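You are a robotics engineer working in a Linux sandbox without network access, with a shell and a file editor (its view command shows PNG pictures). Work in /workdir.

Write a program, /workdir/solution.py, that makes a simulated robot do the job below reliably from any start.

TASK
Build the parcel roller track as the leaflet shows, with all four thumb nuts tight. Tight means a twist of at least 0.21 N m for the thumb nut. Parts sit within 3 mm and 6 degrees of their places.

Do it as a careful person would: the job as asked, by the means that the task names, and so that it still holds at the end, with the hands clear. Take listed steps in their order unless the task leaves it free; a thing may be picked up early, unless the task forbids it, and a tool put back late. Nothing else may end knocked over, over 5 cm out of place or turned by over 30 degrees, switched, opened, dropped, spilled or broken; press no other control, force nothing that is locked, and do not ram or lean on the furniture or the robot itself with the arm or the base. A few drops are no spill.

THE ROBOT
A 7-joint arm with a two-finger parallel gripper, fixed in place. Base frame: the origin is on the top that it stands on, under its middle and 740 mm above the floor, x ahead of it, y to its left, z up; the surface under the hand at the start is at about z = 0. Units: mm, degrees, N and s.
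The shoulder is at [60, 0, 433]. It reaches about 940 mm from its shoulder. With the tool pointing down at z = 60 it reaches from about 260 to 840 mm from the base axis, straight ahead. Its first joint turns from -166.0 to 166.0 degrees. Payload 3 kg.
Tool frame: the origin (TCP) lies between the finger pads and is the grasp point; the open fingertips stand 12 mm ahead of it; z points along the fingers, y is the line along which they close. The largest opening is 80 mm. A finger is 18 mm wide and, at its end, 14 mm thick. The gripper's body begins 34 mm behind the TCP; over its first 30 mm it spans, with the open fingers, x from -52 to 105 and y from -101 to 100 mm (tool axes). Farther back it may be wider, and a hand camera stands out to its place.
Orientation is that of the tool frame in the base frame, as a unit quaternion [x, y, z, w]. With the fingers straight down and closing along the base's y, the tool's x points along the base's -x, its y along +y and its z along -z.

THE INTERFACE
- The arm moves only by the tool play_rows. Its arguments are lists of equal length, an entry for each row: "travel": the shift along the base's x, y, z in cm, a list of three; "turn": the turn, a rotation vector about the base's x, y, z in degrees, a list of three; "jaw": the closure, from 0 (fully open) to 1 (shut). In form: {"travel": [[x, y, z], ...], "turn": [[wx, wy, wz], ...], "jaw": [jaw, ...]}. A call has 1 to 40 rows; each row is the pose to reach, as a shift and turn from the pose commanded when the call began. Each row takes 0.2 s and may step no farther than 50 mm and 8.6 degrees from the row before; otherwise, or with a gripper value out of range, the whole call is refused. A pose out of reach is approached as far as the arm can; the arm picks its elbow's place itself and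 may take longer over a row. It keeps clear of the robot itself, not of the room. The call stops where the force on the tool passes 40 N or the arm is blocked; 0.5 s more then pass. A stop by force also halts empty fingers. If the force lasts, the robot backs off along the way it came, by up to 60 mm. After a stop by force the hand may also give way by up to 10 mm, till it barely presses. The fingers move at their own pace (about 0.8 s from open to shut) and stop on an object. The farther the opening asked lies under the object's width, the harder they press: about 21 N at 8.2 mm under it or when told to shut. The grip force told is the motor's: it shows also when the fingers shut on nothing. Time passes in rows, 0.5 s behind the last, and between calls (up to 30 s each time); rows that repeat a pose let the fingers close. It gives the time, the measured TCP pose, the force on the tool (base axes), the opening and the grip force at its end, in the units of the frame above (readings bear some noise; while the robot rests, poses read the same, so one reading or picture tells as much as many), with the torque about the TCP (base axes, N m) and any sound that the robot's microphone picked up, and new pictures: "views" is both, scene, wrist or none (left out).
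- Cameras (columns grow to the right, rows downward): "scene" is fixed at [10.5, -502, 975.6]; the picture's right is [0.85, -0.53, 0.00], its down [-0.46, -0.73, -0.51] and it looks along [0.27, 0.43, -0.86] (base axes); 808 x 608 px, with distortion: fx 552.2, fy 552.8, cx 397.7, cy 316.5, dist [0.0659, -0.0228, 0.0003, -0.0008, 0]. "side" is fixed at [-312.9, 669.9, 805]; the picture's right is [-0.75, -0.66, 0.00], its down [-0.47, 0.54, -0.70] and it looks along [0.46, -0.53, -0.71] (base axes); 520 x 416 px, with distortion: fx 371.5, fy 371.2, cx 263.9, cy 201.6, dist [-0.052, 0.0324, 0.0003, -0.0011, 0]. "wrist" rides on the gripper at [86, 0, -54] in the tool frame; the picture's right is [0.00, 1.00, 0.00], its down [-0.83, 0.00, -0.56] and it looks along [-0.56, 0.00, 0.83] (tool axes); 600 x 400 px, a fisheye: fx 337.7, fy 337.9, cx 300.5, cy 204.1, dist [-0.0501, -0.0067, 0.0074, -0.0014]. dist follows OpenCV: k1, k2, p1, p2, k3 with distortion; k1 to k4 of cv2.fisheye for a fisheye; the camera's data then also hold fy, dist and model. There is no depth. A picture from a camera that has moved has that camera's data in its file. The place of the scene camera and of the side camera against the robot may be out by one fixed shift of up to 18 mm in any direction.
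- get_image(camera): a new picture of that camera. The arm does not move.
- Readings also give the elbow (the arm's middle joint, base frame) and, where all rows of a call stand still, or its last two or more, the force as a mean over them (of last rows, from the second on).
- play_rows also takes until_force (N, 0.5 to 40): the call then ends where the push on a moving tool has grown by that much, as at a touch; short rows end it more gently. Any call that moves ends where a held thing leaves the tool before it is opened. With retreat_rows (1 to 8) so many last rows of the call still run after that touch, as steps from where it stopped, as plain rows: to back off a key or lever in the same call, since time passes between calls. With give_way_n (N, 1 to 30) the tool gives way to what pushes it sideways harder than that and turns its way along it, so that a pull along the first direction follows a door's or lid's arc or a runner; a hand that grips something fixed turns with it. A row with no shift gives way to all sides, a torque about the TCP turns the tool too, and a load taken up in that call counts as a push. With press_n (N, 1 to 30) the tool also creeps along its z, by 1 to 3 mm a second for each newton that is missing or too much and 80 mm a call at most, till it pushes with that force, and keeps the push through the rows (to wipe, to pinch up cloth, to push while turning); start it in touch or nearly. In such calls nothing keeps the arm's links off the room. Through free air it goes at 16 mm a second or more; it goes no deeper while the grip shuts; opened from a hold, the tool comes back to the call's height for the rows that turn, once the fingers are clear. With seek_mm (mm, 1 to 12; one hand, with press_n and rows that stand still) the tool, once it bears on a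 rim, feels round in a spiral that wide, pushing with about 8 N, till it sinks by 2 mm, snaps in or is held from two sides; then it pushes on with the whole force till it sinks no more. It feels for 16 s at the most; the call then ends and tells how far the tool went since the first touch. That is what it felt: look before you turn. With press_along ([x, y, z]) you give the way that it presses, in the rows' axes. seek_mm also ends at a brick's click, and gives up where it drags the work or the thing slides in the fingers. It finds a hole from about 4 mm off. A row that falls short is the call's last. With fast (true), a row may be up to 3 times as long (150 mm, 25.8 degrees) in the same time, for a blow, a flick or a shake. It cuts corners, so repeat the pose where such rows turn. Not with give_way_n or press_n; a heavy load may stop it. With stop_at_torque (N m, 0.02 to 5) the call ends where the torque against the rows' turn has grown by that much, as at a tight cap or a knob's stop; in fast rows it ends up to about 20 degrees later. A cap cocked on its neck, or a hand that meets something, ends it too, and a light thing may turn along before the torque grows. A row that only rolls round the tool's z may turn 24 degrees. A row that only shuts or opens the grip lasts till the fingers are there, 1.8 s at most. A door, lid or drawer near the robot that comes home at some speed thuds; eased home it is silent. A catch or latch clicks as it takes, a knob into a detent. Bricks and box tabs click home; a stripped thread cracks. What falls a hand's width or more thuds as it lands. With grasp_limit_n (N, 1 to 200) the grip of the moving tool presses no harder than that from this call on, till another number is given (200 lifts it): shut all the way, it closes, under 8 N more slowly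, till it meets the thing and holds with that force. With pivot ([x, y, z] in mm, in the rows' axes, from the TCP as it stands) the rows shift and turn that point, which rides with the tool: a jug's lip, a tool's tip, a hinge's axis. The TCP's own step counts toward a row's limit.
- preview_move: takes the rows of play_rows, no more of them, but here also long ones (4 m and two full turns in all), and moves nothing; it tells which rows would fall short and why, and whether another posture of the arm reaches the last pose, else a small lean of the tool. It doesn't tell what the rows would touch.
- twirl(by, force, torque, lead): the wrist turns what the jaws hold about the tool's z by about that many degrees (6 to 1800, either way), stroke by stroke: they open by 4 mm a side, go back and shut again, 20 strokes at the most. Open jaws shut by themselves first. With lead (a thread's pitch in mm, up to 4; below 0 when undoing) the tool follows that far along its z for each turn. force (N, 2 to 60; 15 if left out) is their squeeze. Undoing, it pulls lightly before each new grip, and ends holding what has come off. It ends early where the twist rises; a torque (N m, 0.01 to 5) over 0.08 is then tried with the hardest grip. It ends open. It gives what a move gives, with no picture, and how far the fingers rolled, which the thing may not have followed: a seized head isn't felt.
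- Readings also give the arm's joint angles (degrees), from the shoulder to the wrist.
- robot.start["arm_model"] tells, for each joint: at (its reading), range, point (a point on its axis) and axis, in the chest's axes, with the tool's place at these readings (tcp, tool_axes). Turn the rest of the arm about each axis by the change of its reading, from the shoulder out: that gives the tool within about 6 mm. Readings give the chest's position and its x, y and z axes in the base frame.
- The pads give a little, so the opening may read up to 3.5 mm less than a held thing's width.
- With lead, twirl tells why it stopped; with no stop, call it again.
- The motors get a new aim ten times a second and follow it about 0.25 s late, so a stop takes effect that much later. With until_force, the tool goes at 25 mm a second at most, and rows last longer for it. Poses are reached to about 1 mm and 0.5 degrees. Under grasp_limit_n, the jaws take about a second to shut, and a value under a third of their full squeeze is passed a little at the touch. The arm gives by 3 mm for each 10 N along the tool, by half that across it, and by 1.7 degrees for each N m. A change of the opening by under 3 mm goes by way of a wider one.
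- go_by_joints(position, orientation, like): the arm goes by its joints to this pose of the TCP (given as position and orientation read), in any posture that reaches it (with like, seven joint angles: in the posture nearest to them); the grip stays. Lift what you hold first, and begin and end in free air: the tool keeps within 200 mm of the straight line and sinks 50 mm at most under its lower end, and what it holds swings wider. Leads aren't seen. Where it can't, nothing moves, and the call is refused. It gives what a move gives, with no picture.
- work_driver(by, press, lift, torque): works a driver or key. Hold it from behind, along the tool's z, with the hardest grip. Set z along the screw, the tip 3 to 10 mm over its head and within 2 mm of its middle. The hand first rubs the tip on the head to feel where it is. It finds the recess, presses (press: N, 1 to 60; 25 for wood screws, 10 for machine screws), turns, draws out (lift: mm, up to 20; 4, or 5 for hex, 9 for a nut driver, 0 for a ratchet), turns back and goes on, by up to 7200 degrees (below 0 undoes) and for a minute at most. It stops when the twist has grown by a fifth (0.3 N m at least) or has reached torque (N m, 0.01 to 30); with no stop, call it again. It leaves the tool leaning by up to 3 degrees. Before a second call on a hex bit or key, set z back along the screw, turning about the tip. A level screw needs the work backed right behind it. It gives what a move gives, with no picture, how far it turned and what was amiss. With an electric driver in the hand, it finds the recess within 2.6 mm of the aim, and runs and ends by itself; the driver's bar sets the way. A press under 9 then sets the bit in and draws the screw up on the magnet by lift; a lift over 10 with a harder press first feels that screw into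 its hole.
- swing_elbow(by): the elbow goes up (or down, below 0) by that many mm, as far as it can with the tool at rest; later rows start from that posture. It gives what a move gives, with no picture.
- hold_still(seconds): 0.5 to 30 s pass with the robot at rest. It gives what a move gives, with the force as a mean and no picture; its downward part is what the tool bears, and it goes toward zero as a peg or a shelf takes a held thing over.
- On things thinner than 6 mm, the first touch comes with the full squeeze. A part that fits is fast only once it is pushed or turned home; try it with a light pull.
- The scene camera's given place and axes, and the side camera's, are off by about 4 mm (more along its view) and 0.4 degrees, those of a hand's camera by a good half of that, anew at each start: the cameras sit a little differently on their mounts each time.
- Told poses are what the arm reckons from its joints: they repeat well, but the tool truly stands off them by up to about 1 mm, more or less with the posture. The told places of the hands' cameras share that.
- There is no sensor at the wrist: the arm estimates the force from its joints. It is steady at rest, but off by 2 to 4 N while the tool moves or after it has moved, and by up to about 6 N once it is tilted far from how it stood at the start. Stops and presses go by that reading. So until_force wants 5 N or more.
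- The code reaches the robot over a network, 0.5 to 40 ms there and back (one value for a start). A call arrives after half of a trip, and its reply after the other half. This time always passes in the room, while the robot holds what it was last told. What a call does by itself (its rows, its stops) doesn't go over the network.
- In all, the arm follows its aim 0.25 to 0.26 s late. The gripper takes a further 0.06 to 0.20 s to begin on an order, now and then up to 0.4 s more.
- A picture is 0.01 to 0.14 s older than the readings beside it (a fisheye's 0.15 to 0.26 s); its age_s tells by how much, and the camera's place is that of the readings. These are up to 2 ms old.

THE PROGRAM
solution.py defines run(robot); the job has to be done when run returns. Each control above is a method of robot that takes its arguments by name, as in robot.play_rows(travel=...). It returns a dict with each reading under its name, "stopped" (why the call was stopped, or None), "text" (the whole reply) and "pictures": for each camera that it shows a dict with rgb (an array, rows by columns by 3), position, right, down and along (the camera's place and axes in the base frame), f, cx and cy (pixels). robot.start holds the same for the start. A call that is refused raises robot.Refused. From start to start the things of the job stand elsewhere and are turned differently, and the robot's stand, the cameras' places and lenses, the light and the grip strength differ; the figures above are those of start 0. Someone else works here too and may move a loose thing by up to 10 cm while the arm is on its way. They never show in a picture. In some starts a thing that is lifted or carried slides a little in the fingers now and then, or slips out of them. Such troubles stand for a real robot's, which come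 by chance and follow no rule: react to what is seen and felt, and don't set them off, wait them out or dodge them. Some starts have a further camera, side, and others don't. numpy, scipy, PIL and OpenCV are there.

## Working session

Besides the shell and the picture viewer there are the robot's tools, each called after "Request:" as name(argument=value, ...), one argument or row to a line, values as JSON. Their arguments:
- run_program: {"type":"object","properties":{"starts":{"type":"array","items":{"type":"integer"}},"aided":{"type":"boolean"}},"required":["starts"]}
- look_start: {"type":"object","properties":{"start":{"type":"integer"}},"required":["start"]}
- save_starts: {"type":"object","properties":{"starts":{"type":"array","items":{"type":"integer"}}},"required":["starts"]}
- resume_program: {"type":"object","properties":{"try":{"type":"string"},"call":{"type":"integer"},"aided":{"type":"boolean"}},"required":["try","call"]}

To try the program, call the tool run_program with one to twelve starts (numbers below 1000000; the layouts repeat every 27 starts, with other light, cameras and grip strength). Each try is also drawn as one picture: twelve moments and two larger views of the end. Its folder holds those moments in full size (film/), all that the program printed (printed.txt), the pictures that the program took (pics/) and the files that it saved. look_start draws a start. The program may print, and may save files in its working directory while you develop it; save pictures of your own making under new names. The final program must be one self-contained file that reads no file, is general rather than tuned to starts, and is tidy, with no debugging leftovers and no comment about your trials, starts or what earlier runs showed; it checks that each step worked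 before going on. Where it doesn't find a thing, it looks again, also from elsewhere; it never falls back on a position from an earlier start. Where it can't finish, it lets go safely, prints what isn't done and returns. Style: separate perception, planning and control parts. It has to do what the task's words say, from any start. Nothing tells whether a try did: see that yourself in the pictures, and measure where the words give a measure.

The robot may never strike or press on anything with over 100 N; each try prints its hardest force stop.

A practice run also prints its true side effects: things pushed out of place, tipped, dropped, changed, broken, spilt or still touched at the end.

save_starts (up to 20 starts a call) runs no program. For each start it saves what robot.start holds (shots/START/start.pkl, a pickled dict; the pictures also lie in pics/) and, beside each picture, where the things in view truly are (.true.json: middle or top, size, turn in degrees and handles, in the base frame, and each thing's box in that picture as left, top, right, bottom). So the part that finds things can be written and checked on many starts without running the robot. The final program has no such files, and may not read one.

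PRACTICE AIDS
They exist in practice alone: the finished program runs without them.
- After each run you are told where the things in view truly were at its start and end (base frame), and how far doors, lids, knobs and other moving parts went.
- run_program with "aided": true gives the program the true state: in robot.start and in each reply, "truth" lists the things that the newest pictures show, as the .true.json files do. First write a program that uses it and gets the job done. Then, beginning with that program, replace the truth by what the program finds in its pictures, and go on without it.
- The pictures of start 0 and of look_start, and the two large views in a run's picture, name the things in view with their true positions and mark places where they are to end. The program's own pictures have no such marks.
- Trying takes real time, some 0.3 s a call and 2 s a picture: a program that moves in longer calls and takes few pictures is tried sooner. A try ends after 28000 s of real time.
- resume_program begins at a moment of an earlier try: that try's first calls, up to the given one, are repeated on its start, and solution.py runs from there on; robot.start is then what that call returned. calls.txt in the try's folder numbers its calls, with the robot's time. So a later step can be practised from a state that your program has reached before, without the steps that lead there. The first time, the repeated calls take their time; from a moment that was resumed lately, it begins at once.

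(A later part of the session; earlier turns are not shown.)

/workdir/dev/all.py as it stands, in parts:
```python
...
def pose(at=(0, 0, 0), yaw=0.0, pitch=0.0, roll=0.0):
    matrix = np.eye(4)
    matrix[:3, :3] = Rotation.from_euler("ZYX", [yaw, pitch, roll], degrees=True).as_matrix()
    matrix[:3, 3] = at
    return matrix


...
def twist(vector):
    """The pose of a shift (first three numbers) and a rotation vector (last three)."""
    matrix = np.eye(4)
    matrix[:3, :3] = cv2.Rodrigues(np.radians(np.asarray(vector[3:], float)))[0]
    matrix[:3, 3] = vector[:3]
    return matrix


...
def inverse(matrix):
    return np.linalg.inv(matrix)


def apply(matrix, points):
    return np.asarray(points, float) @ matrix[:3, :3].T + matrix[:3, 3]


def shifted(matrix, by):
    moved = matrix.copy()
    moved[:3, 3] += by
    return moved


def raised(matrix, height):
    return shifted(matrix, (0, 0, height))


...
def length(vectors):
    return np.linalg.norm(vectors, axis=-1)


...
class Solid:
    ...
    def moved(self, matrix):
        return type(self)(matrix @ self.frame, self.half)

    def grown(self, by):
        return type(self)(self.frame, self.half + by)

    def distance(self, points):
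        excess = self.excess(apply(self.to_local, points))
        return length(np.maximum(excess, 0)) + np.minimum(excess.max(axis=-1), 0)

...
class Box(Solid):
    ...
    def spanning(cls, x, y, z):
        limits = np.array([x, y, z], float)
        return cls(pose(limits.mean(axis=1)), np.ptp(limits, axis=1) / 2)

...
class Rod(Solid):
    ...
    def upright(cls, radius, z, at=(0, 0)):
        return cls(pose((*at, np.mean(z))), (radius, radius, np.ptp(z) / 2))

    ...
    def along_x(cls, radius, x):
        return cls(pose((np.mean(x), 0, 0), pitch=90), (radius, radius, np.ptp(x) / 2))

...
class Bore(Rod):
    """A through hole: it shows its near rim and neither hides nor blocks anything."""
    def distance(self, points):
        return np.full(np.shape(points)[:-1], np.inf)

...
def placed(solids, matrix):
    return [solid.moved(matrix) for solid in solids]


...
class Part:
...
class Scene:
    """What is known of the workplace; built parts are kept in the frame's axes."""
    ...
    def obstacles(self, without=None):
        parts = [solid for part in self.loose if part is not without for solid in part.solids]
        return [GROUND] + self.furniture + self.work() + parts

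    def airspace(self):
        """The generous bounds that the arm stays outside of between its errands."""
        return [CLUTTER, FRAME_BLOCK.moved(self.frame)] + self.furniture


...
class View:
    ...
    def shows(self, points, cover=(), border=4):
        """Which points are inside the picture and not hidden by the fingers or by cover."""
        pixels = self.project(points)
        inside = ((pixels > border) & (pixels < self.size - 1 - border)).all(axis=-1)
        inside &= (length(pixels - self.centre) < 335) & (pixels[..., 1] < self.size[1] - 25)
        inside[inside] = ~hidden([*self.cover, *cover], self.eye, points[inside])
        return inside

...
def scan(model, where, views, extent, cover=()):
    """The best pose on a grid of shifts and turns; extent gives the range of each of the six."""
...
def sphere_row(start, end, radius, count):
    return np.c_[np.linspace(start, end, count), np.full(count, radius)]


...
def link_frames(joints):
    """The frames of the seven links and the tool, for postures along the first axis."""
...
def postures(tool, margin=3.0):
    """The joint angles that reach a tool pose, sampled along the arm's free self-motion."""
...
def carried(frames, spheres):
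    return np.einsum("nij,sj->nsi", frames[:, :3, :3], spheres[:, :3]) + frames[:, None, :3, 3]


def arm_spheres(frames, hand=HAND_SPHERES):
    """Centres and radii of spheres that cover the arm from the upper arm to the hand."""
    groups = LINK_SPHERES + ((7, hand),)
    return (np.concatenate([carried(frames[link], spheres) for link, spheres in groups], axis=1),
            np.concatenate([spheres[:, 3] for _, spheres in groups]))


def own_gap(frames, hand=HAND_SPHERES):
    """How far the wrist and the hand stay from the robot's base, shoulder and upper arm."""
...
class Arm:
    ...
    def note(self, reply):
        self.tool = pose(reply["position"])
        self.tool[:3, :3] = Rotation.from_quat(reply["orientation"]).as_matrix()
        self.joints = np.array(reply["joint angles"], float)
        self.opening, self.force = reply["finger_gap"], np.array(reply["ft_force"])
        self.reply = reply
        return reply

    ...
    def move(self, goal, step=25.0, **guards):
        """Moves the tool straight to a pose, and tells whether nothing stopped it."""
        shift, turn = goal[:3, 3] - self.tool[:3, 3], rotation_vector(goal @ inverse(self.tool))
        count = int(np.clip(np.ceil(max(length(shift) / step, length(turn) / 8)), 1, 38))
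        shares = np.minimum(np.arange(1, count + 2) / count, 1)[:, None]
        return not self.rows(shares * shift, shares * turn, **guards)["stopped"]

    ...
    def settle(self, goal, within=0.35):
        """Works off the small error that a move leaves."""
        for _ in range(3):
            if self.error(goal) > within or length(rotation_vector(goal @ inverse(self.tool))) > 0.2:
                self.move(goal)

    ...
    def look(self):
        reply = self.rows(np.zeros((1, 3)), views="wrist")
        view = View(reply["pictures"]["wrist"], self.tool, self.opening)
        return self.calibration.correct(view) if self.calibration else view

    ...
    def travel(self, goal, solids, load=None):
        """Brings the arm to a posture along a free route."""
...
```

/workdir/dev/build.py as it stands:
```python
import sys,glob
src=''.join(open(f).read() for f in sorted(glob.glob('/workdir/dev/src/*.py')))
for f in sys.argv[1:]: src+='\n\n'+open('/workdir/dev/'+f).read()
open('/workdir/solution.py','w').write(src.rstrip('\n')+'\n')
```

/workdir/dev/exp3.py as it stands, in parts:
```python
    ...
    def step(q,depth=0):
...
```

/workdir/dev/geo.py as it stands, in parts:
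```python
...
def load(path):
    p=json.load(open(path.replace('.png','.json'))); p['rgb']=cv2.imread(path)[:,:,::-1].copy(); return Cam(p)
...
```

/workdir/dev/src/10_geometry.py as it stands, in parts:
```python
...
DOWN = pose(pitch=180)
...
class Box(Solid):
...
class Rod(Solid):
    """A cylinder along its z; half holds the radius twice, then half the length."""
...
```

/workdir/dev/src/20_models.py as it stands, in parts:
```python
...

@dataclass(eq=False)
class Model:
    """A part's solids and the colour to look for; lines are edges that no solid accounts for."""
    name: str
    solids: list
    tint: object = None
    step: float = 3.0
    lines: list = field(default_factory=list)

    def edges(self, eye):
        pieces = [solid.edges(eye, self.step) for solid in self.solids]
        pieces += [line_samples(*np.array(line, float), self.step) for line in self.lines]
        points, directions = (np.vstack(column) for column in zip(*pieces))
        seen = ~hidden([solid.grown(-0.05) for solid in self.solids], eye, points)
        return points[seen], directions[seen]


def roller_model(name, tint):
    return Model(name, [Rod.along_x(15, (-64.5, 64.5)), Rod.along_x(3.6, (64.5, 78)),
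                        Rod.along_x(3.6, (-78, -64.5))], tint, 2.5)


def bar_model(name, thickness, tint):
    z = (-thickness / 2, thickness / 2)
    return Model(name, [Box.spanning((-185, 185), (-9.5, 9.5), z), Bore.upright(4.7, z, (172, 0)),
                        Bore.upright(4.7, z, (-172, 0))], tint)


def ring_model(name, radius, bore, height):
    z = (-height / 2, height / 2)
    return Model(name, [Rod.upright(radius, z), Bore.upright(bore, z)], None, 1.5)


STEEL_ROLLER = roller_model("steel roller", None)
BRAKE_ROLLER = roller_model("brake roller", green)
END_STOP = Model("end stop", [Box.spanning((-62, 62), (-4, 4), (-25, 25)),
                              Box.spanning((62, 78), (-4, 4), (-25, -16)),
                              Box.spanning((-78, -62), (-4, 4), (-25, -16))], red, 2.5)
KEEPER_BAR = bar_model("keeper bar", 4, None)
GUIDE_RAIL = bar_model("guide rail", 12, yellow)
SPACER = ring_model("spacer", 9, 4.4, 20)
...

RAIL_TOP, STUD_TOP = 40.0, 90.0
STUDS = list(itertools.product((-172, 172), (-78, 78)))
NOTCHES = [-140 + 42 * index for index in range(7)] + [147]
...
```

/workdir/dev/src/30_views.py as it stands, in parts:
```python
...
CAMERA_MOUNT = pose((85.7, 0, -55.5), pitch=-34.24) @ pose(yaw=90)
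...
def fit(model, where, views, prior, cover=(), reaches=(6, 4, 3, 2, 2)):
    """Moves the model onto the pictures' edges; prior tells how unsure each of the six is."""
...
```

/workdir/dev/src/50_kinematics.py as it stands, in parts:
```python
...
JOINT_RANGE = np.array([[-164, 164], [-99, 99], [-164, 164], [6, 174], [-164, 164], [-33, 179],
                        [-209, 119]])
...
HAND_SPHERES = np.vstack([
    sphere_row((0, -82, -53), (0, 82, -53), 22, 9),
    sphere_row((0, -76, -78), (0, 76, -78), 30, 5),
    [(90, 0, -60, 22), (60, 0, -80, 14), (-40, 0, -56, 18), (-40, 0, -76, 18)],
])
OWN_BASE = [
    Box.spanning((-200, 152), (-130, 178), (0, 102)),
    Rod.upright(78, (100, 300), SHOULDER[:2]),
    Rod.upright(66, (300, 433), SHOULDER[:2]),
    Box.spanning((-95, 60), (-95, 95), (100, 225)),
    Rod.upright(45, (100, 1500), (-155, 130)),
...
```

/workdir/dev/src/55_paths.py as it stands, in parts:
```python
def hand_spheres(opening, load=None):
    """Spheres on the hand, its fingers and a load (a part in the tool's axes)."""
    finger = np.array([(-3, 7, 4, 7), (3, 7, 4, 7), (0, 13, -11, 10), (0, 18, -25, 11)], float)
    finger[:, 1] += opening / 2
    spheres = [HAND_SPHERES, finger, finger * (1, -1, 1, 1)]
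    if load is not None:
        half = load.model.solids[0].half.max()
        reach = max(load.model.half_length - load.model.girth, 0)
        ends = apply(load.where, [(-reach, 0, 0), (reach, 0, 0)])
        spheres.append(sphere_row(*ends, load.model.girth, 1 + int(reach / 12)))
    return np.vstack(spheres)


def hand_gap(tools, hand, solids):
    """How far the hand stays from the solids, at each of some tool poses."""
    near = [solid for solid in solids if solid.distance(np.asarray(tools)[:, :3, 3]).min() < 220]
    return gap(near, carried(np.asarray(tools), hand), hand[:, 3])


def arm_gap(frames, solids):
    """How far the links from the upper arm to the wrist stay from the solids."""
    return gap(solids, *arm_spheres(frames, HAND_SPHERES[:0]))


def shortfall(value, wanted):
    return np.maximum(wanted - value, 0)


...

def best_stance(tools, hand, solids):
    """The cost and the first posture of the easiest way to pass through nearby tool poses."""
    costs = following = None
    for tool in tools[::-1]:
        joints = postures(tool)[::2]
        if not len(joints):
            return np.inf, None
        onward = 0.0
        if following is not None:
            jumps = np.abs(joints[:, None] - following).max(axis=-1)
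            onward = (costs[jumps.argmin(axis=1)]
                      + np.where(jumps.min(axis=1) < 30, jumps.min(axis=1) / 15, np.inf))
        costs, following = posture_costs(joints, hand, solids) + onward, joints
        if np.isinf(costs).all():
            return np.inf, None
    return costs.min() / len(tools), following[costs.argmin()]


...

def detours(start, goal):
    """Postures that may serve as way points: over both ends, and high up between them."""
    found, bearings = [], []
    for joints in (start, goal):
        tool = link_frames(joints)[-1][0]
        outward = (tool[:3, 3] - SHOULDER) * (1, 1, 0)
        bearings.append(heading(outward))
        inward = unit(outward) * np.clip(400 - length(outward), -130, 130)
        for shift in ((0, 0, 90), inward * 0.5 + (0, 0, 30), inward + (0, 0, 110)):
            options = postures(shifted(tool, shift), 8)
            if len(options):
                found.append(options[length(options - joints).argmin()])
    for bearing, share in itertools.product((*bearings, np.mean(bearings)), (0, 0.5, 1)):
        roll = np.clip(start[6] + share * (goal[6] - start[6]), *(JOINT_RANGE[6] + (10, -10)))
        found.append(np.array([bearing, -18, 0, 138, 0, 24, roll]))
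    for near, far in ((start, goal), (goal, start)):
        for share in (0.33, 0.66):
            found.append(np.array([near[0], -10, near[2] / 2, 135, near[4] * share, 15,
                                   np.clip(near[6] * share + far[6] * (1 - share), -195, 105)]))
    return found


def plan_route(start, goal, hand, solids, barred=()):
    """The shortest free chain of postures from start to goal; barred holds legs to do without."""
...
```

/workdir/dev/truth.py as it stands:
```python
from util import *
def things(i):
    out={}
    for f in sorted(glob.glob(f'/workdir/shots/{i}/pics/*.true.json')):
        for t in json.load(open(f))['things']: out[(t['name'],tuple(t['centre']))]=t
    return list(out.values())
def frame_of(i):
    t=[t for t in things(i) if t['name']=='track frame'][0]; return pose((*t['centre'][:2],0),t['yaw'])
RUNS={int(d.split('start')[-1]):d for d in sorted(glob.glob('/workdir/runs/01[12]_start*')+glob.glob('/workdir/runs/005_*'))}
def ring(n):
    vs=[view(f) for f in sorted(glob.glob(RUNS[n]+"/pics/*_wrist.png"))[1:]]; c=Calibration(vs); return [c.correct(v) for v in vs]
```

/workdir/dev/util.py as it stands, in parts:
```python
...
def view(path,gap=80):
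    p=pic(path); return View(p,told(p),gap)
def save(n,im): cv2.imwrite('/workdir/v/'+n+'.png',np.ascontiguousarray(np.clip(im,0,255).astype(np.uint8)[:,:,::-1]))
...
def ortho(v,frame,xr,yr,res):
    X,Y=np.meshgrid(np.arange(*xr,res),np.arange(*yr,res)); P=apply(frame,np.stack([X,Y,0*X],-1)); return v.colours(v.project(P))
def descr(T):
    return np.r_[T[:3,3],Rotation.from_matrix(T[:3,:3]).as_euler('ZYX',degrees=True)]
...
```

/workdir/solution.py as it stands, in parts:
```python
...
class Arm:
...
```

View /workdir/v/b.png

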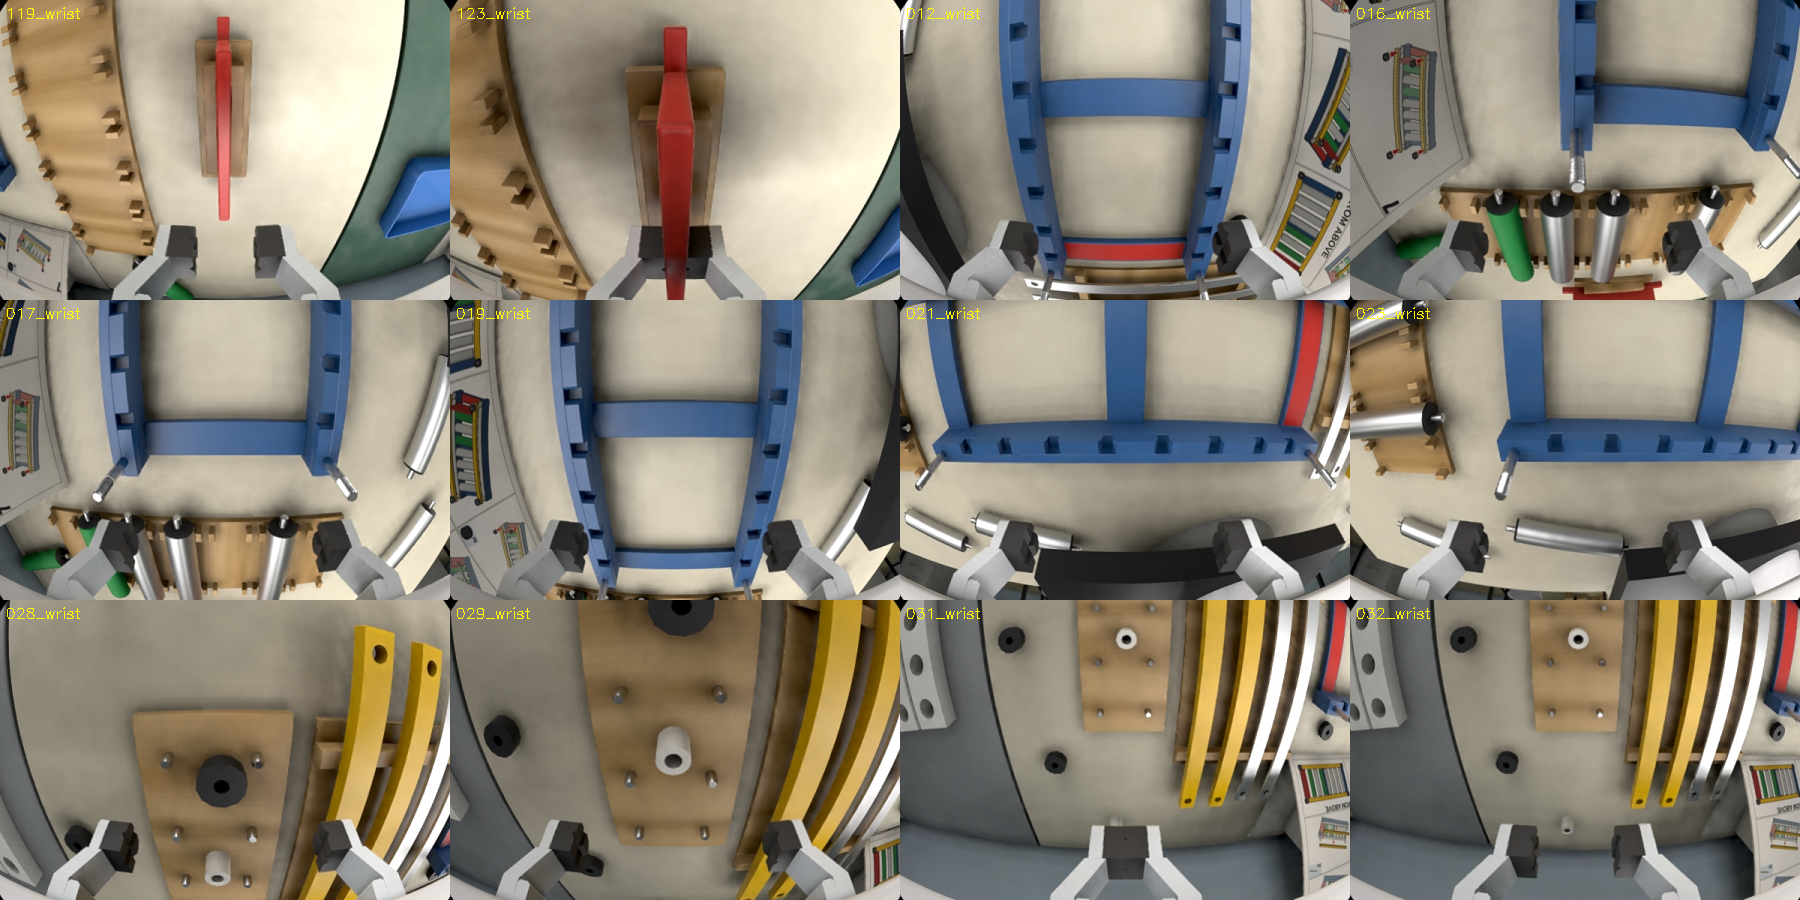

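```bash
cd /workdir/dev; python3 - <<'E'
s=open('src/20_models.py').read()
a=s.index('def roller_model'); b=s.index('RAIL_TOP, STUD_TOP')
s=s[:a]+'''@dataclass(eq=False)
class Kind(Model):
    """A kind of loose part, and how it may be gripped.

    half is half its size. The grip lies rise above its middle, at one of the slides along it,
    and leans by one of the pitches. Each of the twins is a pose in which it looks the same.
    """
    half: tuple = ()
    rise: float = 0.0
    slides: tuple = (0,)
    pitches: tuple = (0, 12, -12, 24, -24, 36)
    twins: tuple = (pose(), pose(yaw=180))

    @property
    def width(self):
        return 2 * self.half[1]


def roller(name, tint):
    solids = [Rod.along_x(15, (-64, 64)), Rod.along_x(3.8, (64, 78)), Rod.along_x(3.8, (-78, -64))]
    twins = [pose(yaw=yaw, roll=roll) for yaw in (0, 180) for roll in range(-45, 46, 15)]
    return Kind(name, solids, tint, 2.5, half=(78, 15, 15), rise=3, slides=(0, 20, -20, 40, -40),
                twins=twins)


def bar(name, thickness, tint):
    z = (-thickness / 2, thickness / 2)
    solids = [Box.spanning((-185, 185), (-9.5, 9.5), z), Bore.upright(4.7, z, (172, 0)),
              Bore.upright(4.7, z, (-172, 0))]
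    return Kind(name, solids, tint, half=(185, 9.5, thickness / 2), rise=3, slides=(0, 20, -20),
                pitches=(0, 12, -12))


def ring(name, radius, bore, height, rise, pitches):
    z = (-height / 2, height / 2)
    return Kind(name, [Rod.upright(radius, z), Bore.upright(bore, z)], None, 1.5,
                half=(radius, radius, height / 2), rise=rise, pitches=pitches,
                twins=[pose(yaw=yaw) for yaw in range(0, 360, 20)])


STEEL_ROLLER = roller("steel roller", None)
BRAKE_ROLLER = roller("brake roller", green)
END_STOP = Kind("end stop", [Box.spanning((-62, 62), (-4, 4), (-25, 25)),
                             Box.spanning((62, 78), (-4, 4), (-25, -16)),
                             Box.spanning((-78, -62), (-4, 4), (-25, -16))],
                red, 2.5, half=(78, 4, 25), rise=19, slides=(0, 20, -20))
KEEPER_BAR = bar("keeper bar", 4, None)
GUIDE_RAIL = bar("guide rail", 12, yellow)
SPACER = ring("spacer", 9, 4.4, 20, 11, (0, 15, -15, 30))
THUMB_NUT = ring("thumb nut", 14, 4.1, 12, 9, (0,))

'''+s[b:]
open('src/20_models.py','w').write(s)
s=open('src/55_paths.py').read()
a=s.index('        half = load.model'); b=s.index('    return np.vstack(spheres)')
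s=s[:a]+'''        girth = max(load.model.half[1:])
        reach = max(load.model.half[0] - girth, 0)
        ends = apply(load.where, [(-reach, 0, 0), (reach, 0, 0)])
        spheres.append(sphere_row(*ends, girth, 1 + int(reach / 12)))
'''+s[b:]
a=s.index('def hand_gap'); b=s.index('def arm_gap')
s=s[:a]+s[b:]
s=s.replace('''def best_stance(''','''def crowding(tools, opening, solids):
    """A cost for the hand's nearness to the solids at some tool poses; infinite if it touches."""
    tools, hand = np.asarray(tools), hand_spheres(opening)
    centres = carried(tools, hand)
    gaps = np.array([(solid.distance(centres) - hand[:, 3]).min() for solid in solids
                     if solid.distance(tools[-1, :3, 3]) < 220])
    return shortfall(gaps, 6).sum() / 2 if (gaps > -1).all() else np.inf


def best_stance(''')
open('src/55_paths.py','w').write(s)
E
cat > src/60_plans.py <<'E'
# ======================================================================================
# Planning: the order of the work, and the grips
# ======================================================================================

HOVER = 70.0


@dataclass(eq=False)
class Step:
    """A part's place in the frame's axes.

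    The part first meets the work at entry above its seat, and may be let go at any of the
    heights in drops.
    """
    kind: Kind
    seat: np.ndarray
    entry: float
    drops: tuple


def leaflet_steps():
    def on_studs(kind, z, drops, places):
        return [Step(kind, pose((*at, z)), STUD_TOP + kind.half[2] - z, drops) for at in places]

    rollers = [STEEL_ROLLER] * 4 + [BRAKE_ROLLER, STEEL_ROLLER, BRAKE_ROLLER]
    rails = [(0, -78), (0, 78)]
    return ([Step(kind, pose((x, 0, 34), 90), 10, (6, 14)) for kind, x in zip(rollers, NOTCHES)]
            + [Step(END_STOP, pose((NOTCHES[-1], 0, 55), 90), 10, (2,))]
            + on_studs(KEEPER_BAR, 42, (14, 22, 30, 36), rails)
            + on_studs(SPACER, 54, (2, 12, 22, 32), STUDS)
            + on_studs(GUIDE_RAIL, 70, (3, 8, 13), rails)
            + on_studs(THUMB_NUT, 82, (0,), STUDS))


@dataclass
class Errand:
    """A short straight stroke of the tool, and the posture at its upper end."""
    cost: float
    joints: np.ndarray = None
    hover: np.ndarray = None
    tool: np.ndarray = None


def tilt(tool):
    return float(np.degrees(np.arccos(np.clip(-tool[2, 2], -1, 1))))


def easiest(options, opening, obstacles, scene, load=None):
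    """The best of some (cost, hover, tool) strokes, with its posture."""
    rated = []
    for cost, hover, tool in options:
        way = [shifted(tool, share * (hover[:3, 3] - tool[:3, 3])) for share in (1, 0.5, 0.2, 0.1, 0)]
        rated.append((cost + crowding(way, opening, obstacles), hover, tool))
    best, hand = Errand(np.inf), hand_spheres(opening, load)
    for cost, hover, tool in sorted(rated, key=lambda option: option[0]):
        if cost + 0.7 >= best.cost:
            break
        effort, joints = best_stance([hover, tool], hand, scene.airspace())
        if cost + effort < best.cost:
            best = Errand(cost + effort, joints, hover, tool)
    return best


def approach_opening(kind):
    return kind.width + (6 if kind.half[0] > 50 and kind.width > 25 else 9)


def plan_pick(scene, part, grip):
    tools = [part.where @ twin @ grip for twin in part.model.twins]
    options = [(tilt(tool) / 12, tool @ pose((0, 0, -HOVER)), tool) for tool in tools if tilt(tool) < 50]
    return easiest(options, approach_opening(part.model), scene.obstacles(part), scene)


def plan_place(scene, step, held):
    """The stroke that brings a held part (its pose in the tool's axes) down to its seat."""
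    options = []
    for twin, drop in itertools.product(step.kind.twins, step.drops):
        if twin[2, 2] > 0.999:
            seated = scene.frame @ step.seat @ twin @ inverse(held)
            hover = max(step.entry + 25, STUD_TOP + 25 + step.kind.half[2] - step.seat[2, 3])
            options.append(((drop - step.drops[0]) / 15, raised(seated, hover), raised(seated, drop)))
    return easiest(options, step.kind.width + 4, scene.obstacles(), scene, Part(step.kind, held))


def grips(kind):
    """The tool's poses in a part's axes, each with a cost, the plainest first."""
    found = [(abs(slide) / 8 + abs(pitch) / 15, pose((slide, 0, kind.rise), pitch=pitch) @ DOWN)
             for slide in kind.slides for pitch in kind.pitches]
    return sorted(found, key=lambda grip: grip[0])


def plan_transfer(scene, part, step):
    """The pick whose grip suits both the part's present place and its seat."""
    best = Errand(np.inf)
    for cost, grip in grips(part.model):
        if cost + 3.0 >= best.cost:
            break
        pick = plan_pick(scene, part, grip)
        if cost + pick.cost < best.cost:
            pick.cost += cost + plan_place(scene, step, inverse(grip)).cost
            best = min(best, pick, key=lambda errand: errand.cost)
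    return best


E
cat >> truth.py <<'E'
KINDS={k.name:k for k in (STEEL_ROLLER,BRAKE_ROLLER,END_STOP,KEEPER_BAR,GUIDE_RAIL,SPACER,THUMB_NUT)}
def true_parts(i):
    out=[]
    for t in things(i):
        k=KINDS.get(t['name'])
        if k: out.append(Part(k,pose(t['centre'],t['yaw']+(90 if k in(STEEL_ROLLER,BRAKE_ROLLER,END_STOP) else 0))))
    return out
def furnish(T,L): return [s.grown(4) for s in placed(FURNITURE,T)+[LEAFLET_BOARD.moved(L)]]
E
sed -i 's/^def ring(n)/def ringv(n)/' truth.py
cat > t11.py <<'E'
from truth import *
rooms=pickle.load(open('rooms.pkl','rb'))
import sys
for n in map(int,sys.argv[1:]):
    T,L=rooms[n]; T=T@pose((8,0,0)); sc=Scene(furnish(T,L),frame_of(n%27),true_parts(n%27)); q=np.array([0,-18,0,138,0,24,0.])
    print('layout',n%27)
    for st in leaflet_steps():
        c=[p for p in sc.loose if p.model is st.kind]
        p=c[0] if c else Part(st.kind,pose((400,-330,st.kind.half[2])))
        t0=time.time(); e=plan_transfer(sc,p,st); t1=time.time()
        if e.joints is None: print(st.kind.name,p.where[:3,3],'NO PLAN',round(t1-t0,1))
        else:
            held=inverse(e.tool)@p.where; held=min((held@t for t in st.kind.twins),key=lambda h:round(h[2,2],3)+abs(h[1,0])) ; pl=plan_place(sc,st,held)
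            try: r1=len(plan_route(q,e.joints,hand_spheres(30),sc.airspace()))
            except Trouble: r1='X'
            try: r2=len(plan_route(e.joints,pl.joints,hand_spheres(30,Part(st.kind,held)),sc.airspace()))
            except Trouble: r2='X'
            q=pl.joints
            print(st.kind.name[:6],p.where[:2,3].round(),'c',round(e.cost,1),'tilt',round(tilt(e.tool)),round(tilt(pl.tool)),'z',round(pl.tool[2,3]),q.round(),r1,r2,round(t1-t0,1),round(time.time()-t1,1))
        if c: sc.loose.remove(p)
        sc.built.append(Part(st.kind,st.seat))
E
python3 t11.py 27 29
```

```text
layout 0
steel  [ 93. 267.] c 3.4 tilt 0 0 z 43 [ 48.  16.  -1. 158.   2.   6.  46.] 2 2 0.0 0.1
steel  [260. 450.] c 5.2 tilt 0 0 z 51 [ 43.  14.  -0. 163.   1.   3.  42.] 2 2 0.3 0.1
steel  [ 65. 454.] c 6.3 tilt 0 0 z 51 [ 37.  12.  -0. 168.  -0.  -0.  37.] 2 2 0.3 0.1
steel  [360. 450.] c 10.1 tilt 19 12 z 51 [  34.   10.   -2.  165.   24.   16. -172.] 2 3 1.3 0.1
brake  [460. 450.] c 10.3 tilt 15 0 z 51 [  12.   22.   20.  147.  148.  -14. -119.] 2 2 0.9 0.1
steel  [410. 450.] c 8.2 tilt 0 0 z 51 [  -3.   21.   30.  154.  128.  -13. -102.] 2 2 0.9 0.1
brake  [606. 499.] c 10.3 tilt 24 24 z 51 [   5.   10.   -0.  164.    4.   30. -179.] 2 2 0.7 0.1
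end st [335. 590.] c 4.9 tilt 0 0 z 76 [  20.   17.  -32.  152. -147.  -16.  -42.] 2 4 0.1 0.2
keeper bar [370. -92.  20.] NO PLAN 0.0
keeper bar [ 370. -134.   20.] NO PLAN 0.0
spacer [ 612. -312.] c 3.6 tilt 15 15 z 67 [  61.   15.   -1.  153.    6.   27. -176.] 3 4 0.5 0.4
spacer [ 144. -360.] c 1.0 tilt 0 0 z 67 [ 41.  22.   1. 145.  -2.  14.  94.] 2 3 0.1 0.2
spacer [ 347. -298.] c 5.8 tilt 15 15 z 67 [  -2.   23.   10.  156.  149.  -19. -172.] 2 2 1.4 0.5
spacer [ 400. -330.] c 2.2 tilt 0 0 z 67 [ -7.  13.   0. 165.  -0.   2.   4.] 1 1 0.3 0.3
guide  [ 370. -176.] c 8.3 tilt 0 0 z 86 [  41.   18.   11.  159.  137.   -5. -176.] 1 7 0.5 0.4
guide  [ 370. -218.] c 1.1 tilt 0 0 z 76 [ 22.  17.  -0. 160.   0.   3. -68.] 2 X 0.0 0.2
thumb  [ 400. -330.] c 2.2 tilt 0 0 z 91 [ 60.  15.   0. 162.  -1.   3. -10.] 2 2 0.1 0.2
thumb  [ 400. -330.] c 1.7 tilt 0 0 z 91 [ 41.  23.   1. 144.  -2.  13. -26.] 2 2 0.1 0.1
thumb  [ 400. -330.] c 6.8 tilt 0 0 z 91 [   2.   14.    3.  165.  144.   -1. -170.] 2 1 0.1 0.2
thumb  [ 400. -330.] c 3.2 tilt 0 0 z 91 [ -6.  14.  -0. 165.   0.   1. -96.] 1 1 0.2 0.2
layout 2
steel  [ 97. 322.] c 2.1 tilt 0 0 z 43 [ 50.  17.   0. 156.  -1.   7.  52.] 2 2 0.1 0.1
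steel  [260. 450.] c 5.0 tilt 0 0 z 51 [ 47.  15.  -0. 162.   1.   4.  46.] 2 2 0.2 0.1
steel roller [355. 693.  15.] NO PLAN 0.3
steel roller [438. 267.  15.] NO PLAN 0.4
brake roller [630. 504.  15.] NO PLAN 0.3
steel  [155. 331.] c 12.1 tilt 24 24 z 51 [  18.   11.   -2.  161.   14.   32. -176.] 2 2 0.8 0.1
brake  [551. 451.] c 11.4 tilt 0 0 z 51 [  23.   18.  -27.  158. -125.  -10.  -58.] 3 X 0.8 0.1
end st [335. 590.] c 6.2 tilt 0 0 z 76 [  24.   15.  -31.  155. -148.  -15.  -36.] 3 2 0.2 0.1
keeper bar [370. -92.  20.] NO PLAN 0.0
keeper bar [ 370. -134.   20.] NO PLAN 0.0
spacer [426.  -3.] c 2.2 tilt 0 0 z 67 [ 63.  15.   0. 159.  -0.   6.  94.] 1 2 0.2 0.1
spacer [ 595. -216.] c 3.9 tilt 15 15 z 67 [ 45.  25.  -1. 134.  16.  35.  20.] 4 4 0.2 0.3
spacer [ 568. -269.] c 6.5 tilt 15 15 z 67 [  1.  22.  13. 158. 150. -18.  14.] 2 1 0.9 0.4
spacer [ 400. -330.] c 3.0 tilt 0 0 z 67 [ -3.  12.   0. 168.  -0.   1.  88.] 1 1 0.5 0.5
guide  [ 370. -176.] c 8.3 tilt 0 0 z 86 [ 46.  18.  13. 159. 132.  -5.  18.] 1 3 0.6 0.2
guide  [ 370. -218.] c 1.2 tilt 0 0 z 76 [ 25.  17.   0. 161.  -2.   2. -62.] 2 X 0.0 0.2
thumb  [ 400. -330.] c 1.7 tilt 0 0 z 91 [ 63.  16.  -0. 159.   0.   5.  -6.] 2 3 0.1 0.2
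thumb  [ 400. -330.] c 1.7 tilt 0 0 z 91 [ 46.  23.  -1. 143.   1.  14. -24.] 3 2 0.1 0.2
thumb  [ 400. -330.] c 8.5 tilt 0 0 z 91 [ -26.   13.    3.  168. -145.    1.  -47.] 2 1 0.1 0.1
thumb  [ 400. -330.] c 4.0 tilt 0 0 z 91 [ -3.  13.   0. 167.   2.  -1.  86.] 1 1 0.2 0.2
```

```bash
cd /workdir/dev; python3 - <<'E'
s=open('src/55_paths.py').read()
a=s.index('def hand_spheres'); b=s.index('    if load is not None')
s=s[:a]+'''FINGER_SPHERES = np.array([(x, y, z, 3.0) for x in (-6, 0, 6) for y, z in (
    (3, 9), (11, 6), (11.3, 0), (12, -6), (17.5, -12), (23, -19), (25, -27))])


def hand_spheres(opening, load=None):
    """Spheres on the hand, its fingers and a load (a part in the tool's axes)."""
    finger = FINGER_SPHERES + (0, opening / 2, 0, 0)
    spheres = [HAND_SPHERES, finger, finger * (1, -1, 1, 1)]
'''+s[b:]
a=s.index('    for bearing, share in'); b=s.index('    return found')
s=s[:a]+'''    for bearing, share in itertools.product((*bearings, np.mean(bearings)), (0, 0.5, 1)):
        roll = np.clip(start[6] + share * (goal[6] - start[6]), *(JOINT_RANGE[6] + (10, -10)))
        found += [np.array([bearing, *bends, roll]) for bends in HIGH_BENDS]
    for near, far in ((start, goal), (goal, start)):
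        for share in (0.33, 0.66):
            found.append(np.array([near[0], -10, near[2] / 2, 135, near[4] * share, 15,
                                   np.clip(near[6] * share + far[6] * (1 - share), -195, 105)]))
'''+s[b:]
s=s.replace('def detours','HIGH_BENDS = ((-18, 0, 138, 0, 24), (0, 0, 118, 0, 62))\n\n\ndef detours')
open('src/55_paths.py','w').write(s)
E
cat > t12.py <<'E'
from truth import *
for b in HIGH_BENDS: print(descr(link_frames(np.array([0,*b,0]))[-1][0]))
rooms=pickle.load(open('rooms.pkl','rb'))
n=29;T,L=rooms[n]; T=T@pose((8,0,0)); sc=Scene(furnish(T,L),frame_of(n%27),true_parts(n%27))
names=['ground','wall','sill','nb+','nb-','leaf']
def why(p):
    print(p.model.name,descr(p.where))
    for c,g in grips(p.model)[:1]:
        for tw in p.model.twins:
            tool=p.where@tw@g; h=hand_spheres(approach_opening(p.model)); ob=sc.obstacles(p)
            gs=np.array([(s.distance(carried(tool[None],h))-h[:,3]).min() for s in ob]); i=gs.argmin()
            print('  ',descr(tw)[3:].round(),names[i] if i<6 else ('frame' if i<15 else 'part'),gs.min().round(1),round(best_stance([tool@pose((0,0,-70)),tool],h,sc.airspace())[0],1),end=';')
    print()
for i in (2,3,4): why([p for p in sc.loose if np.allclose(p.where[:2,3],[(355,693),(438,267),(630,504)][i-2])][0])
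E
python3 t12.py; python3 t11.py 27 | grep -E "keeper|guide"
```

```text
[ 607.48   -0.    522.73 -180.     36.   -180.  ]
[ 608.28   -0.    434.57 -180.      0.   -180.  ]
steel roller [355. 693.  15. 168.   0.   0.]
   [  0.   0. -45.] part -28.4 inf;   [  0.   0. -30.] part -33.0 1.7;   [  0.   0. -15.] part -14.7 0.6;   [0. 0. 0.] nb+ -20.0 1.8;   [ 0.  0. 15.] nb+ -38.0 inf;   [ 0.  0. 30.] nb+ -49.6 inf;   [ 0.  0. 45.] nb+ -52.5 inf;   [180.   0. -45.] nb+ -52.5 inf;   [180.   0. -30.] nb+ -49.6 inf;   [180.   0. -15.] nb+ -38.0 inf;   [180.   0.   0.] nb+ -20.0 0.6;   [180.   0.  15.] part -14.7 0.7;   [180.   0.  30.] part -33.0 2.4;   [180.   0.  45.] part -28.4 inf;
steel roller [438. 267.  15. -93.   0.   0.]
   [  0.   0. -45.] leaf -26.8 inf;   [  0.   0. -30.] leaf -29.7 inf;   [  0.   0. -15.] leaf -31.8 2.1;   [0. 0. 0.] leaf -26.7 2.3;   [ 0.  0. 15.] frame -8.4 inf;   [ 0.  0. 30.] frame -19.0 inf;   [ 0.  0. 45.] ground -25.4 inf;   [180.   0. -45.] ground -25.4 inf;   [180.   0. -30.] frame -19.0 inf;   [180.   0. -15.] frame -8.4 inf;   [180.   0.   0.] leaf -26.7 1.3;   [180.   0.  15.] leaf -31.8 inf;   [180.   0.  30.] leaf -29.7 inf;   [180.   0.  45.] leaf -26.8 inf;
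brake roller [630. 504.  15.  83.   0.   0.]
   [  0.   0. -45.] ground -25.4 inf;   [  0.   0. -30.] part -19.2 2.1;   [  0.   0. -15.] wall -29.6 4.0;   [0. 0. 0.] wall -48.8 inf;   [ 0.  0. 15.] wall -67.0 inf;   [ 0.  0. 30.] wall -78.9 inf;   [ 0.  0. 45.] wall -83.5 inf;   [180.   0. -45.] wall -83.5 inf;   [180.   0. -30.] wall -78.9 inf;   [180.   0. -15.] wall -67.0 inf;   [180.   0.   0.] wall -48.8 inf;   [180.   0.  15.] wall -29.6 4.5;   [180.   0.  30.] part -19.2 2.9;   [180.   0.  45.] ground -25.4 inf;
keeper bar [370. -92.  20.] NO PLAN 0.0
keeper [ 370. -134.] c 7.3 tilt 0 0 z 67 [ 25.  18.   0. 159.  -0.   3. -65.] 2 2 0.3 0.1
guide  [ 370. -176.] c 6.1 tilt 0 0 z 86 [  41.   18.   11.  159.  137.   -5. -176.] 1 7 0.7 0.8
guide  [ 370. -218.] c 1.1 tilt 0 0 z 76 [ 22.  17.  -0. 160.   0.   3. -68.] 2 X 0.1 0.4
```

```bash
cd /workdir/dev; python3 - <<'E'
from truth import *
rooms=pickle.load(open('rooms.pkl','rb')); T,L=rooms[27]
fs=sorted(glob.glob('/workdir/runs/003_start0/pics/*_wrist.png'))
P=L@pose(pitch=-60)
best=[]
for f in fs:
    v=view(f); pts=apply(P,[(x,y,0) for x in (20,150,280) for y in (-190,0,190)])
    best.append((v.shows(pts).sum(),-length(v.eye-pts[4]),f))
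best.sort(reverse=True); print(best[:3])
v=view(best[0][2]); im=ortho(v,P,(-5,305),(-215,215),0.33)
save('a',np.transpose(im,(1,0,2))[::-1,::-1])
print(set(t['name'] for i in range(27) for t in things(i)))
E
```

```text
[(np.int64(6), np.float64(-172.94011594096185), '/workdir/runs/003_start0/pics/007_wrist.png'), (np.int64(6), np.float64(-187.8595016509132), '/workdir/runs/003_start0/pics/003_wrist.png'), (np.int64(5), np.float64(-179.78130030815734), '/workdir/runs/003_start0/pics/011_wrist.png')]
{'keeper bar', 'steel roller', 'brake roller', 'track frame', 'spacer', 'end stop', 'guide rail'}
```

View /workdir/v/a.png

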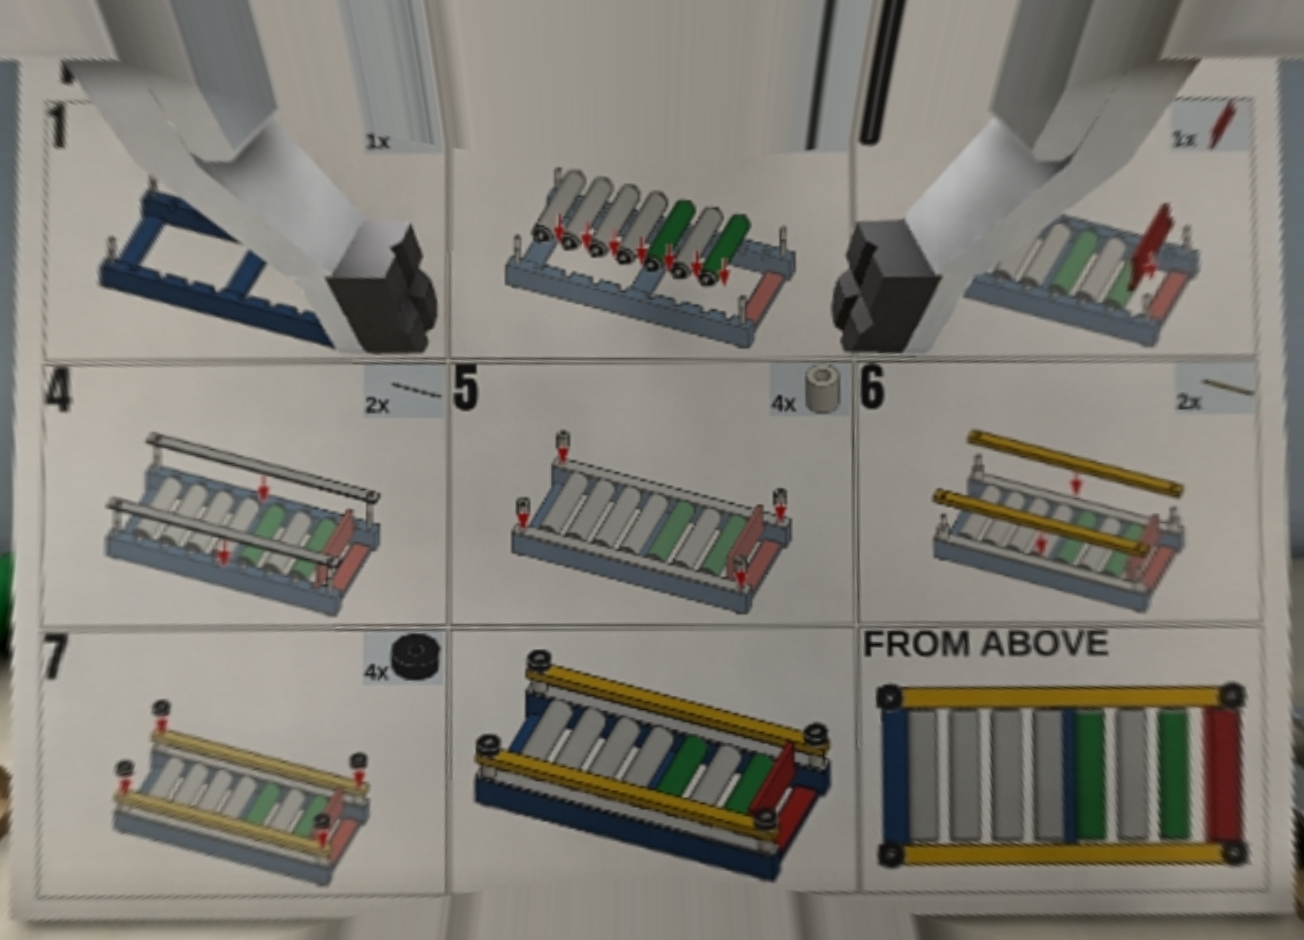

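```bash
cd /workdir/dev; cat > t12.py <<'E'
from truth import *
for r,z,p in ((380,330,0),(380,260,0),(480,330,0),(460,400,0)):
    J=postures(pose((60+r,0,z),0,p)@DOWN); print(r,z,J[np.argmin(np.abs(J[:,2])+np.abs(J[:,1]))].round())
rooms=pickle.load(open('rooms.pkl','rb'))
n=27;T,L=rooms[n]; T=T@pose((8,0,0)); sc=Scene(furnish(T,L),frame_of(n%27),true_parts(n%27))
p=[p for p in sc.loose if p.model is KEEPER_BAR][0]
for c,g in grips(p.model)[:4]:
    for tw in p.model.twins:
        tool=p.where@tw@g; h=hand_spheres(approach_opening(p.model)); ob=sc.obstacles(p)
        gs=np.array([(s.distance(carried(tool[None],h))-h[:,3])[0] for s in ob]); i,j=np.unravel_index(gs.argmin(),gs.shape)
        print(descr(g),i,h[j],gs.min(),round(best_stance([tool@pose((0,0,-70)),tool],h,sc.airspace())[0],1))
E
python3 t12.py
```

```text
380 330 [ -1. -20.   1. 157.   1.  44.  -0.]
380 260 [ -2. -10.   2. 160.   1.  30.  -0.]
480 330 [ -8.  -3.   8. 139.   1.  44.  -0.]
460 400 [ -2. -13.   2. 138.   1.  55.  -0.]
[  0.   0.   3. 180.   0. 180.] 14 [  0.  38. -78.  30.] -3.006353051282293 2.0
[  0.   0.   3. 180.   0. 180.] 14 [  0. -38. -78.  30.] -3.006353051282293 2.3
[  0.   0.   3. 180. -12. 180.] 14 [  0.  38. -78.  30.] -12.899670900431353 1.5
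[  0.   0.   3. 180. -12. 180.] 42 [-6.  25.3  0.   3. ] 4.200000000000003 4.8
[  0.   0.   3. 180.  12. 180.] 42 [  6.  -25.3   0.    3. ] 4.200000000000003 4.0
[  0.   0.   3. 180.  12. 180.] 14 [  0. -38. -78.  30.] -12.89967090043137 1.5
[ 20.   0.   3. 180.   0. 180.] 14 [  0.   61.5 -53.   22. ] -18.791089468361825 1.5
[ 20.   0.   3. 180.   0. 180.] 42 [-6.  25.3  0.   3. ] 4.269112738154502 3.1
```

```bash
cd /workdir/dev; sed -i 's/^HIGH_BENDS = .*/HIGH_BENDS = ((-20, 0, 157, 0, 44), (-3, 0, 139, 0, 44), (-13, 0, 138, 0, 55))/' src/55_paths.py; sed -i 's/near\[0\], -10, near\[2\] \/ 2, 135, near\[4\] \* share, 15,/near[0], -5, near[2] \/ 2, 150, near[4] * share, 15,/' src/55_paths.py; cat > t12.py <<'E'
from truth import *
F=frame_of(0)
for z in (60,70,75,81,86,95,120):
  for yaw in (0,180):
    tool=F@pose((0,-78,z),yaw)@DOWN; J=postures(tool); fr=link_frames(J); h=hand_spheres(23)
    own=own_gap(fr,h); i=own.argmax(); c,r=arm_spheres(fr,h)
    d=np.array([s.distance(c[i,11:])-r[11:] for s in OWN_BASE]); a,b=np.unravel_index(d.argmin(),d.shape)
    print(z,yaw,tool[:3,3],len(J),J[i].round(),own[i].round(1),a,b,d.min().round(1))
E
python3 t12.py;  python3 t11.py 27 | grep -E "keeper|guide"
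```

```text
60 0 [237. 135.  60.] 227 [-29. -77. 131. 167. 128.  69.  72.] -10.6 0 8 -10.6
60 180 [237. 135.  60.] 227 [ -29.  -77.  131.  167.  128.   69. -108.] -10.6 0 16 -10.6
70 0 [237. 135.  70.] 218 [-40. -62. 128. 167. 121.  55.  62.] -0.8 0 8 -0.8
70 180 [237. 135.  70.] 218 [ -24.  -80.  130.  169.  127.   73. -106.] -0.8 0 16 -0.8
75 0 [237. 135.  75.] 212 [-22. -82. 129. 170. 127.  75.  76.] 4.2 0 8 4.2
75 180 [237. 135.  75.] 212 [ -26.  -77.  128.  169.  126.   71. -107.] 4.2 0 16 4.2
81 0 [237. 135.  81.] 202 [-70. -36. 139. 164. 118.  26.  44.] 10.1 0 8 10.1
81 180 [237. 135.  81.] 202 [ -27.  -74.  126.  170.  123.   68. -108.] 10.1 0 16 10.1
86 0 [237. 135.  86.] 195 [155.  76. -54. 170. 123.  71.  73.] 15.1 0 8 15.1
86 180 [237. 135.  86.] 195 [ 153.   73.  -55.  170.  122.   68. -108.] 15.1 0 16 15.1
95 0 [237. 135.  95.] 180 [  26.   25.   -1.  155. -148.   -0.  -96.] 24.1 0 8 24.1
95 180 [237. 135.  95.] 180 [  26.   25.   -1.  155. -148.   -0.   84.] 24.1 0 16 24.1
120 0 [237. 135. 120.] 143 [111.  23. -45. 168. 107.  17.  50.] 49.1 0 8 49.1
120 180 [237. 135. 120.] 143 [  35.   20.   -7.  156. -153.   -5.   91.] 49.1 0 16 49.1
keeper bar [370. -92.  20.] NO PLAN 0.0
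keeper [ 370. -134.] c 7.3 tilt 0 0 z 67 [ 25.  18.   0. 159.  -0.   3. -65.] 2 2 0.4 0.2
guide  [ 370. -176.] c 6.1 tilt 0 0 z 86 [  41.   18.   11.  159.  137.   -5. -176.] 1 4 0.7 1.0
guide  [ 370. -218.] c 1.1 tilt 0 0 z 76 [ 22.  17.  -0. 160.   0.   3. -68.] 2 2 0.1 0.5
```

```bash
cd /workdir/dev; cat > exp_base.py <<'E'
np.set_printoptions(precision=2,suppress=True,linewidth=200)
class Cal0(Calibration):
    def __init__(s):
        s.mount=twist((0,0,0,-.16,0,.04))@CAMERA_MOUNT; s.mount[:3,3]=(86.1,0.05,-53.85); s.gain=np.float32([1,1,1])
def descr(T):
    return np.r_[T[:3,3],Rotation.from_matrix(T[:3,:3]).as_euler('ZYX',degrees=True)]
def show(a,t):
    r=a.reply; print(t,r['position'],'F',r['ft_force'],'T',r['ft_torque'],'gap',r['finger_gap'],r['gripper_force'],(r['stopped'] or '')[:50],'t',r['time_s'])
def locate(model,W,v,ext,prior,cover=()):
    W=scan(model,W,[v],np.array(ext,float),cover); return fit(model,W,[v],prior,cover)
def setup(robot):
    a=Arm(robot); a.calibration=Cal0()
    sc=Scene([s.grown(2) for s in placed(FURNITURE,pose((290,150,0)))+[LEAFLET_BOARD.moved(pose((488,149,0)))]],pose((315,135,0),-90))
    return a,sc
def goto(a,sc,tool,load=None):
    c,q=best_stance([tool],hand_spheres(a.opening,load),sc.airspace()); a.travel(q,sc.airspace(),load)
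E
cat > exp6.py <<'E'
def run(robot):
    a,sc=setup(robot)
    for m,c in ((KEEPER_BAR,(370,-134,20)),(GUIDE_RAIL,(370,-218,24))):
        for slide in (0,60,110):
            W=pose(c); T=W@pose((slide,0,4),180)@DOWN; a.grip(28); goto(a,sc,raised(T,70))
            f=locate(m,W,a.look(),(0,4,0,0,0,2),(.1,3,.3,0,0,2)); W=f.where; T=W@pose((slide,0,4),180)@DOWN
            a.move(T); a.settle(T); a.grip(0); held=inverse(a.tool)@W; a.move(raised(T,50)); a.note(robot.hold_still(seconds=1)); show(a,f'{m.name} {slide}')
            for k in range(2):
                v=a.look(); g=locate(m,v.tool@held,v,(0,1,2,0,8,1),(.01,1,1,.01,5,1)); print('  ',descr(inverse(v.tool@held)@g.where),round(g.support,2),g.spread)
                if k==0:
                    for d in (40,-40): a.move(raised(a.tool,d),step=40)
                    robot.hold_still(seconds=8)
            a.move(raised(T,0.5),step=10); a.grip(28); a.note(robot.hold_still(seconds=1)); a.move(raised(T,70))
        show(a,'empty')
E
python3 build.py exp_base.py exp6.py
```

```text
(no output)
```

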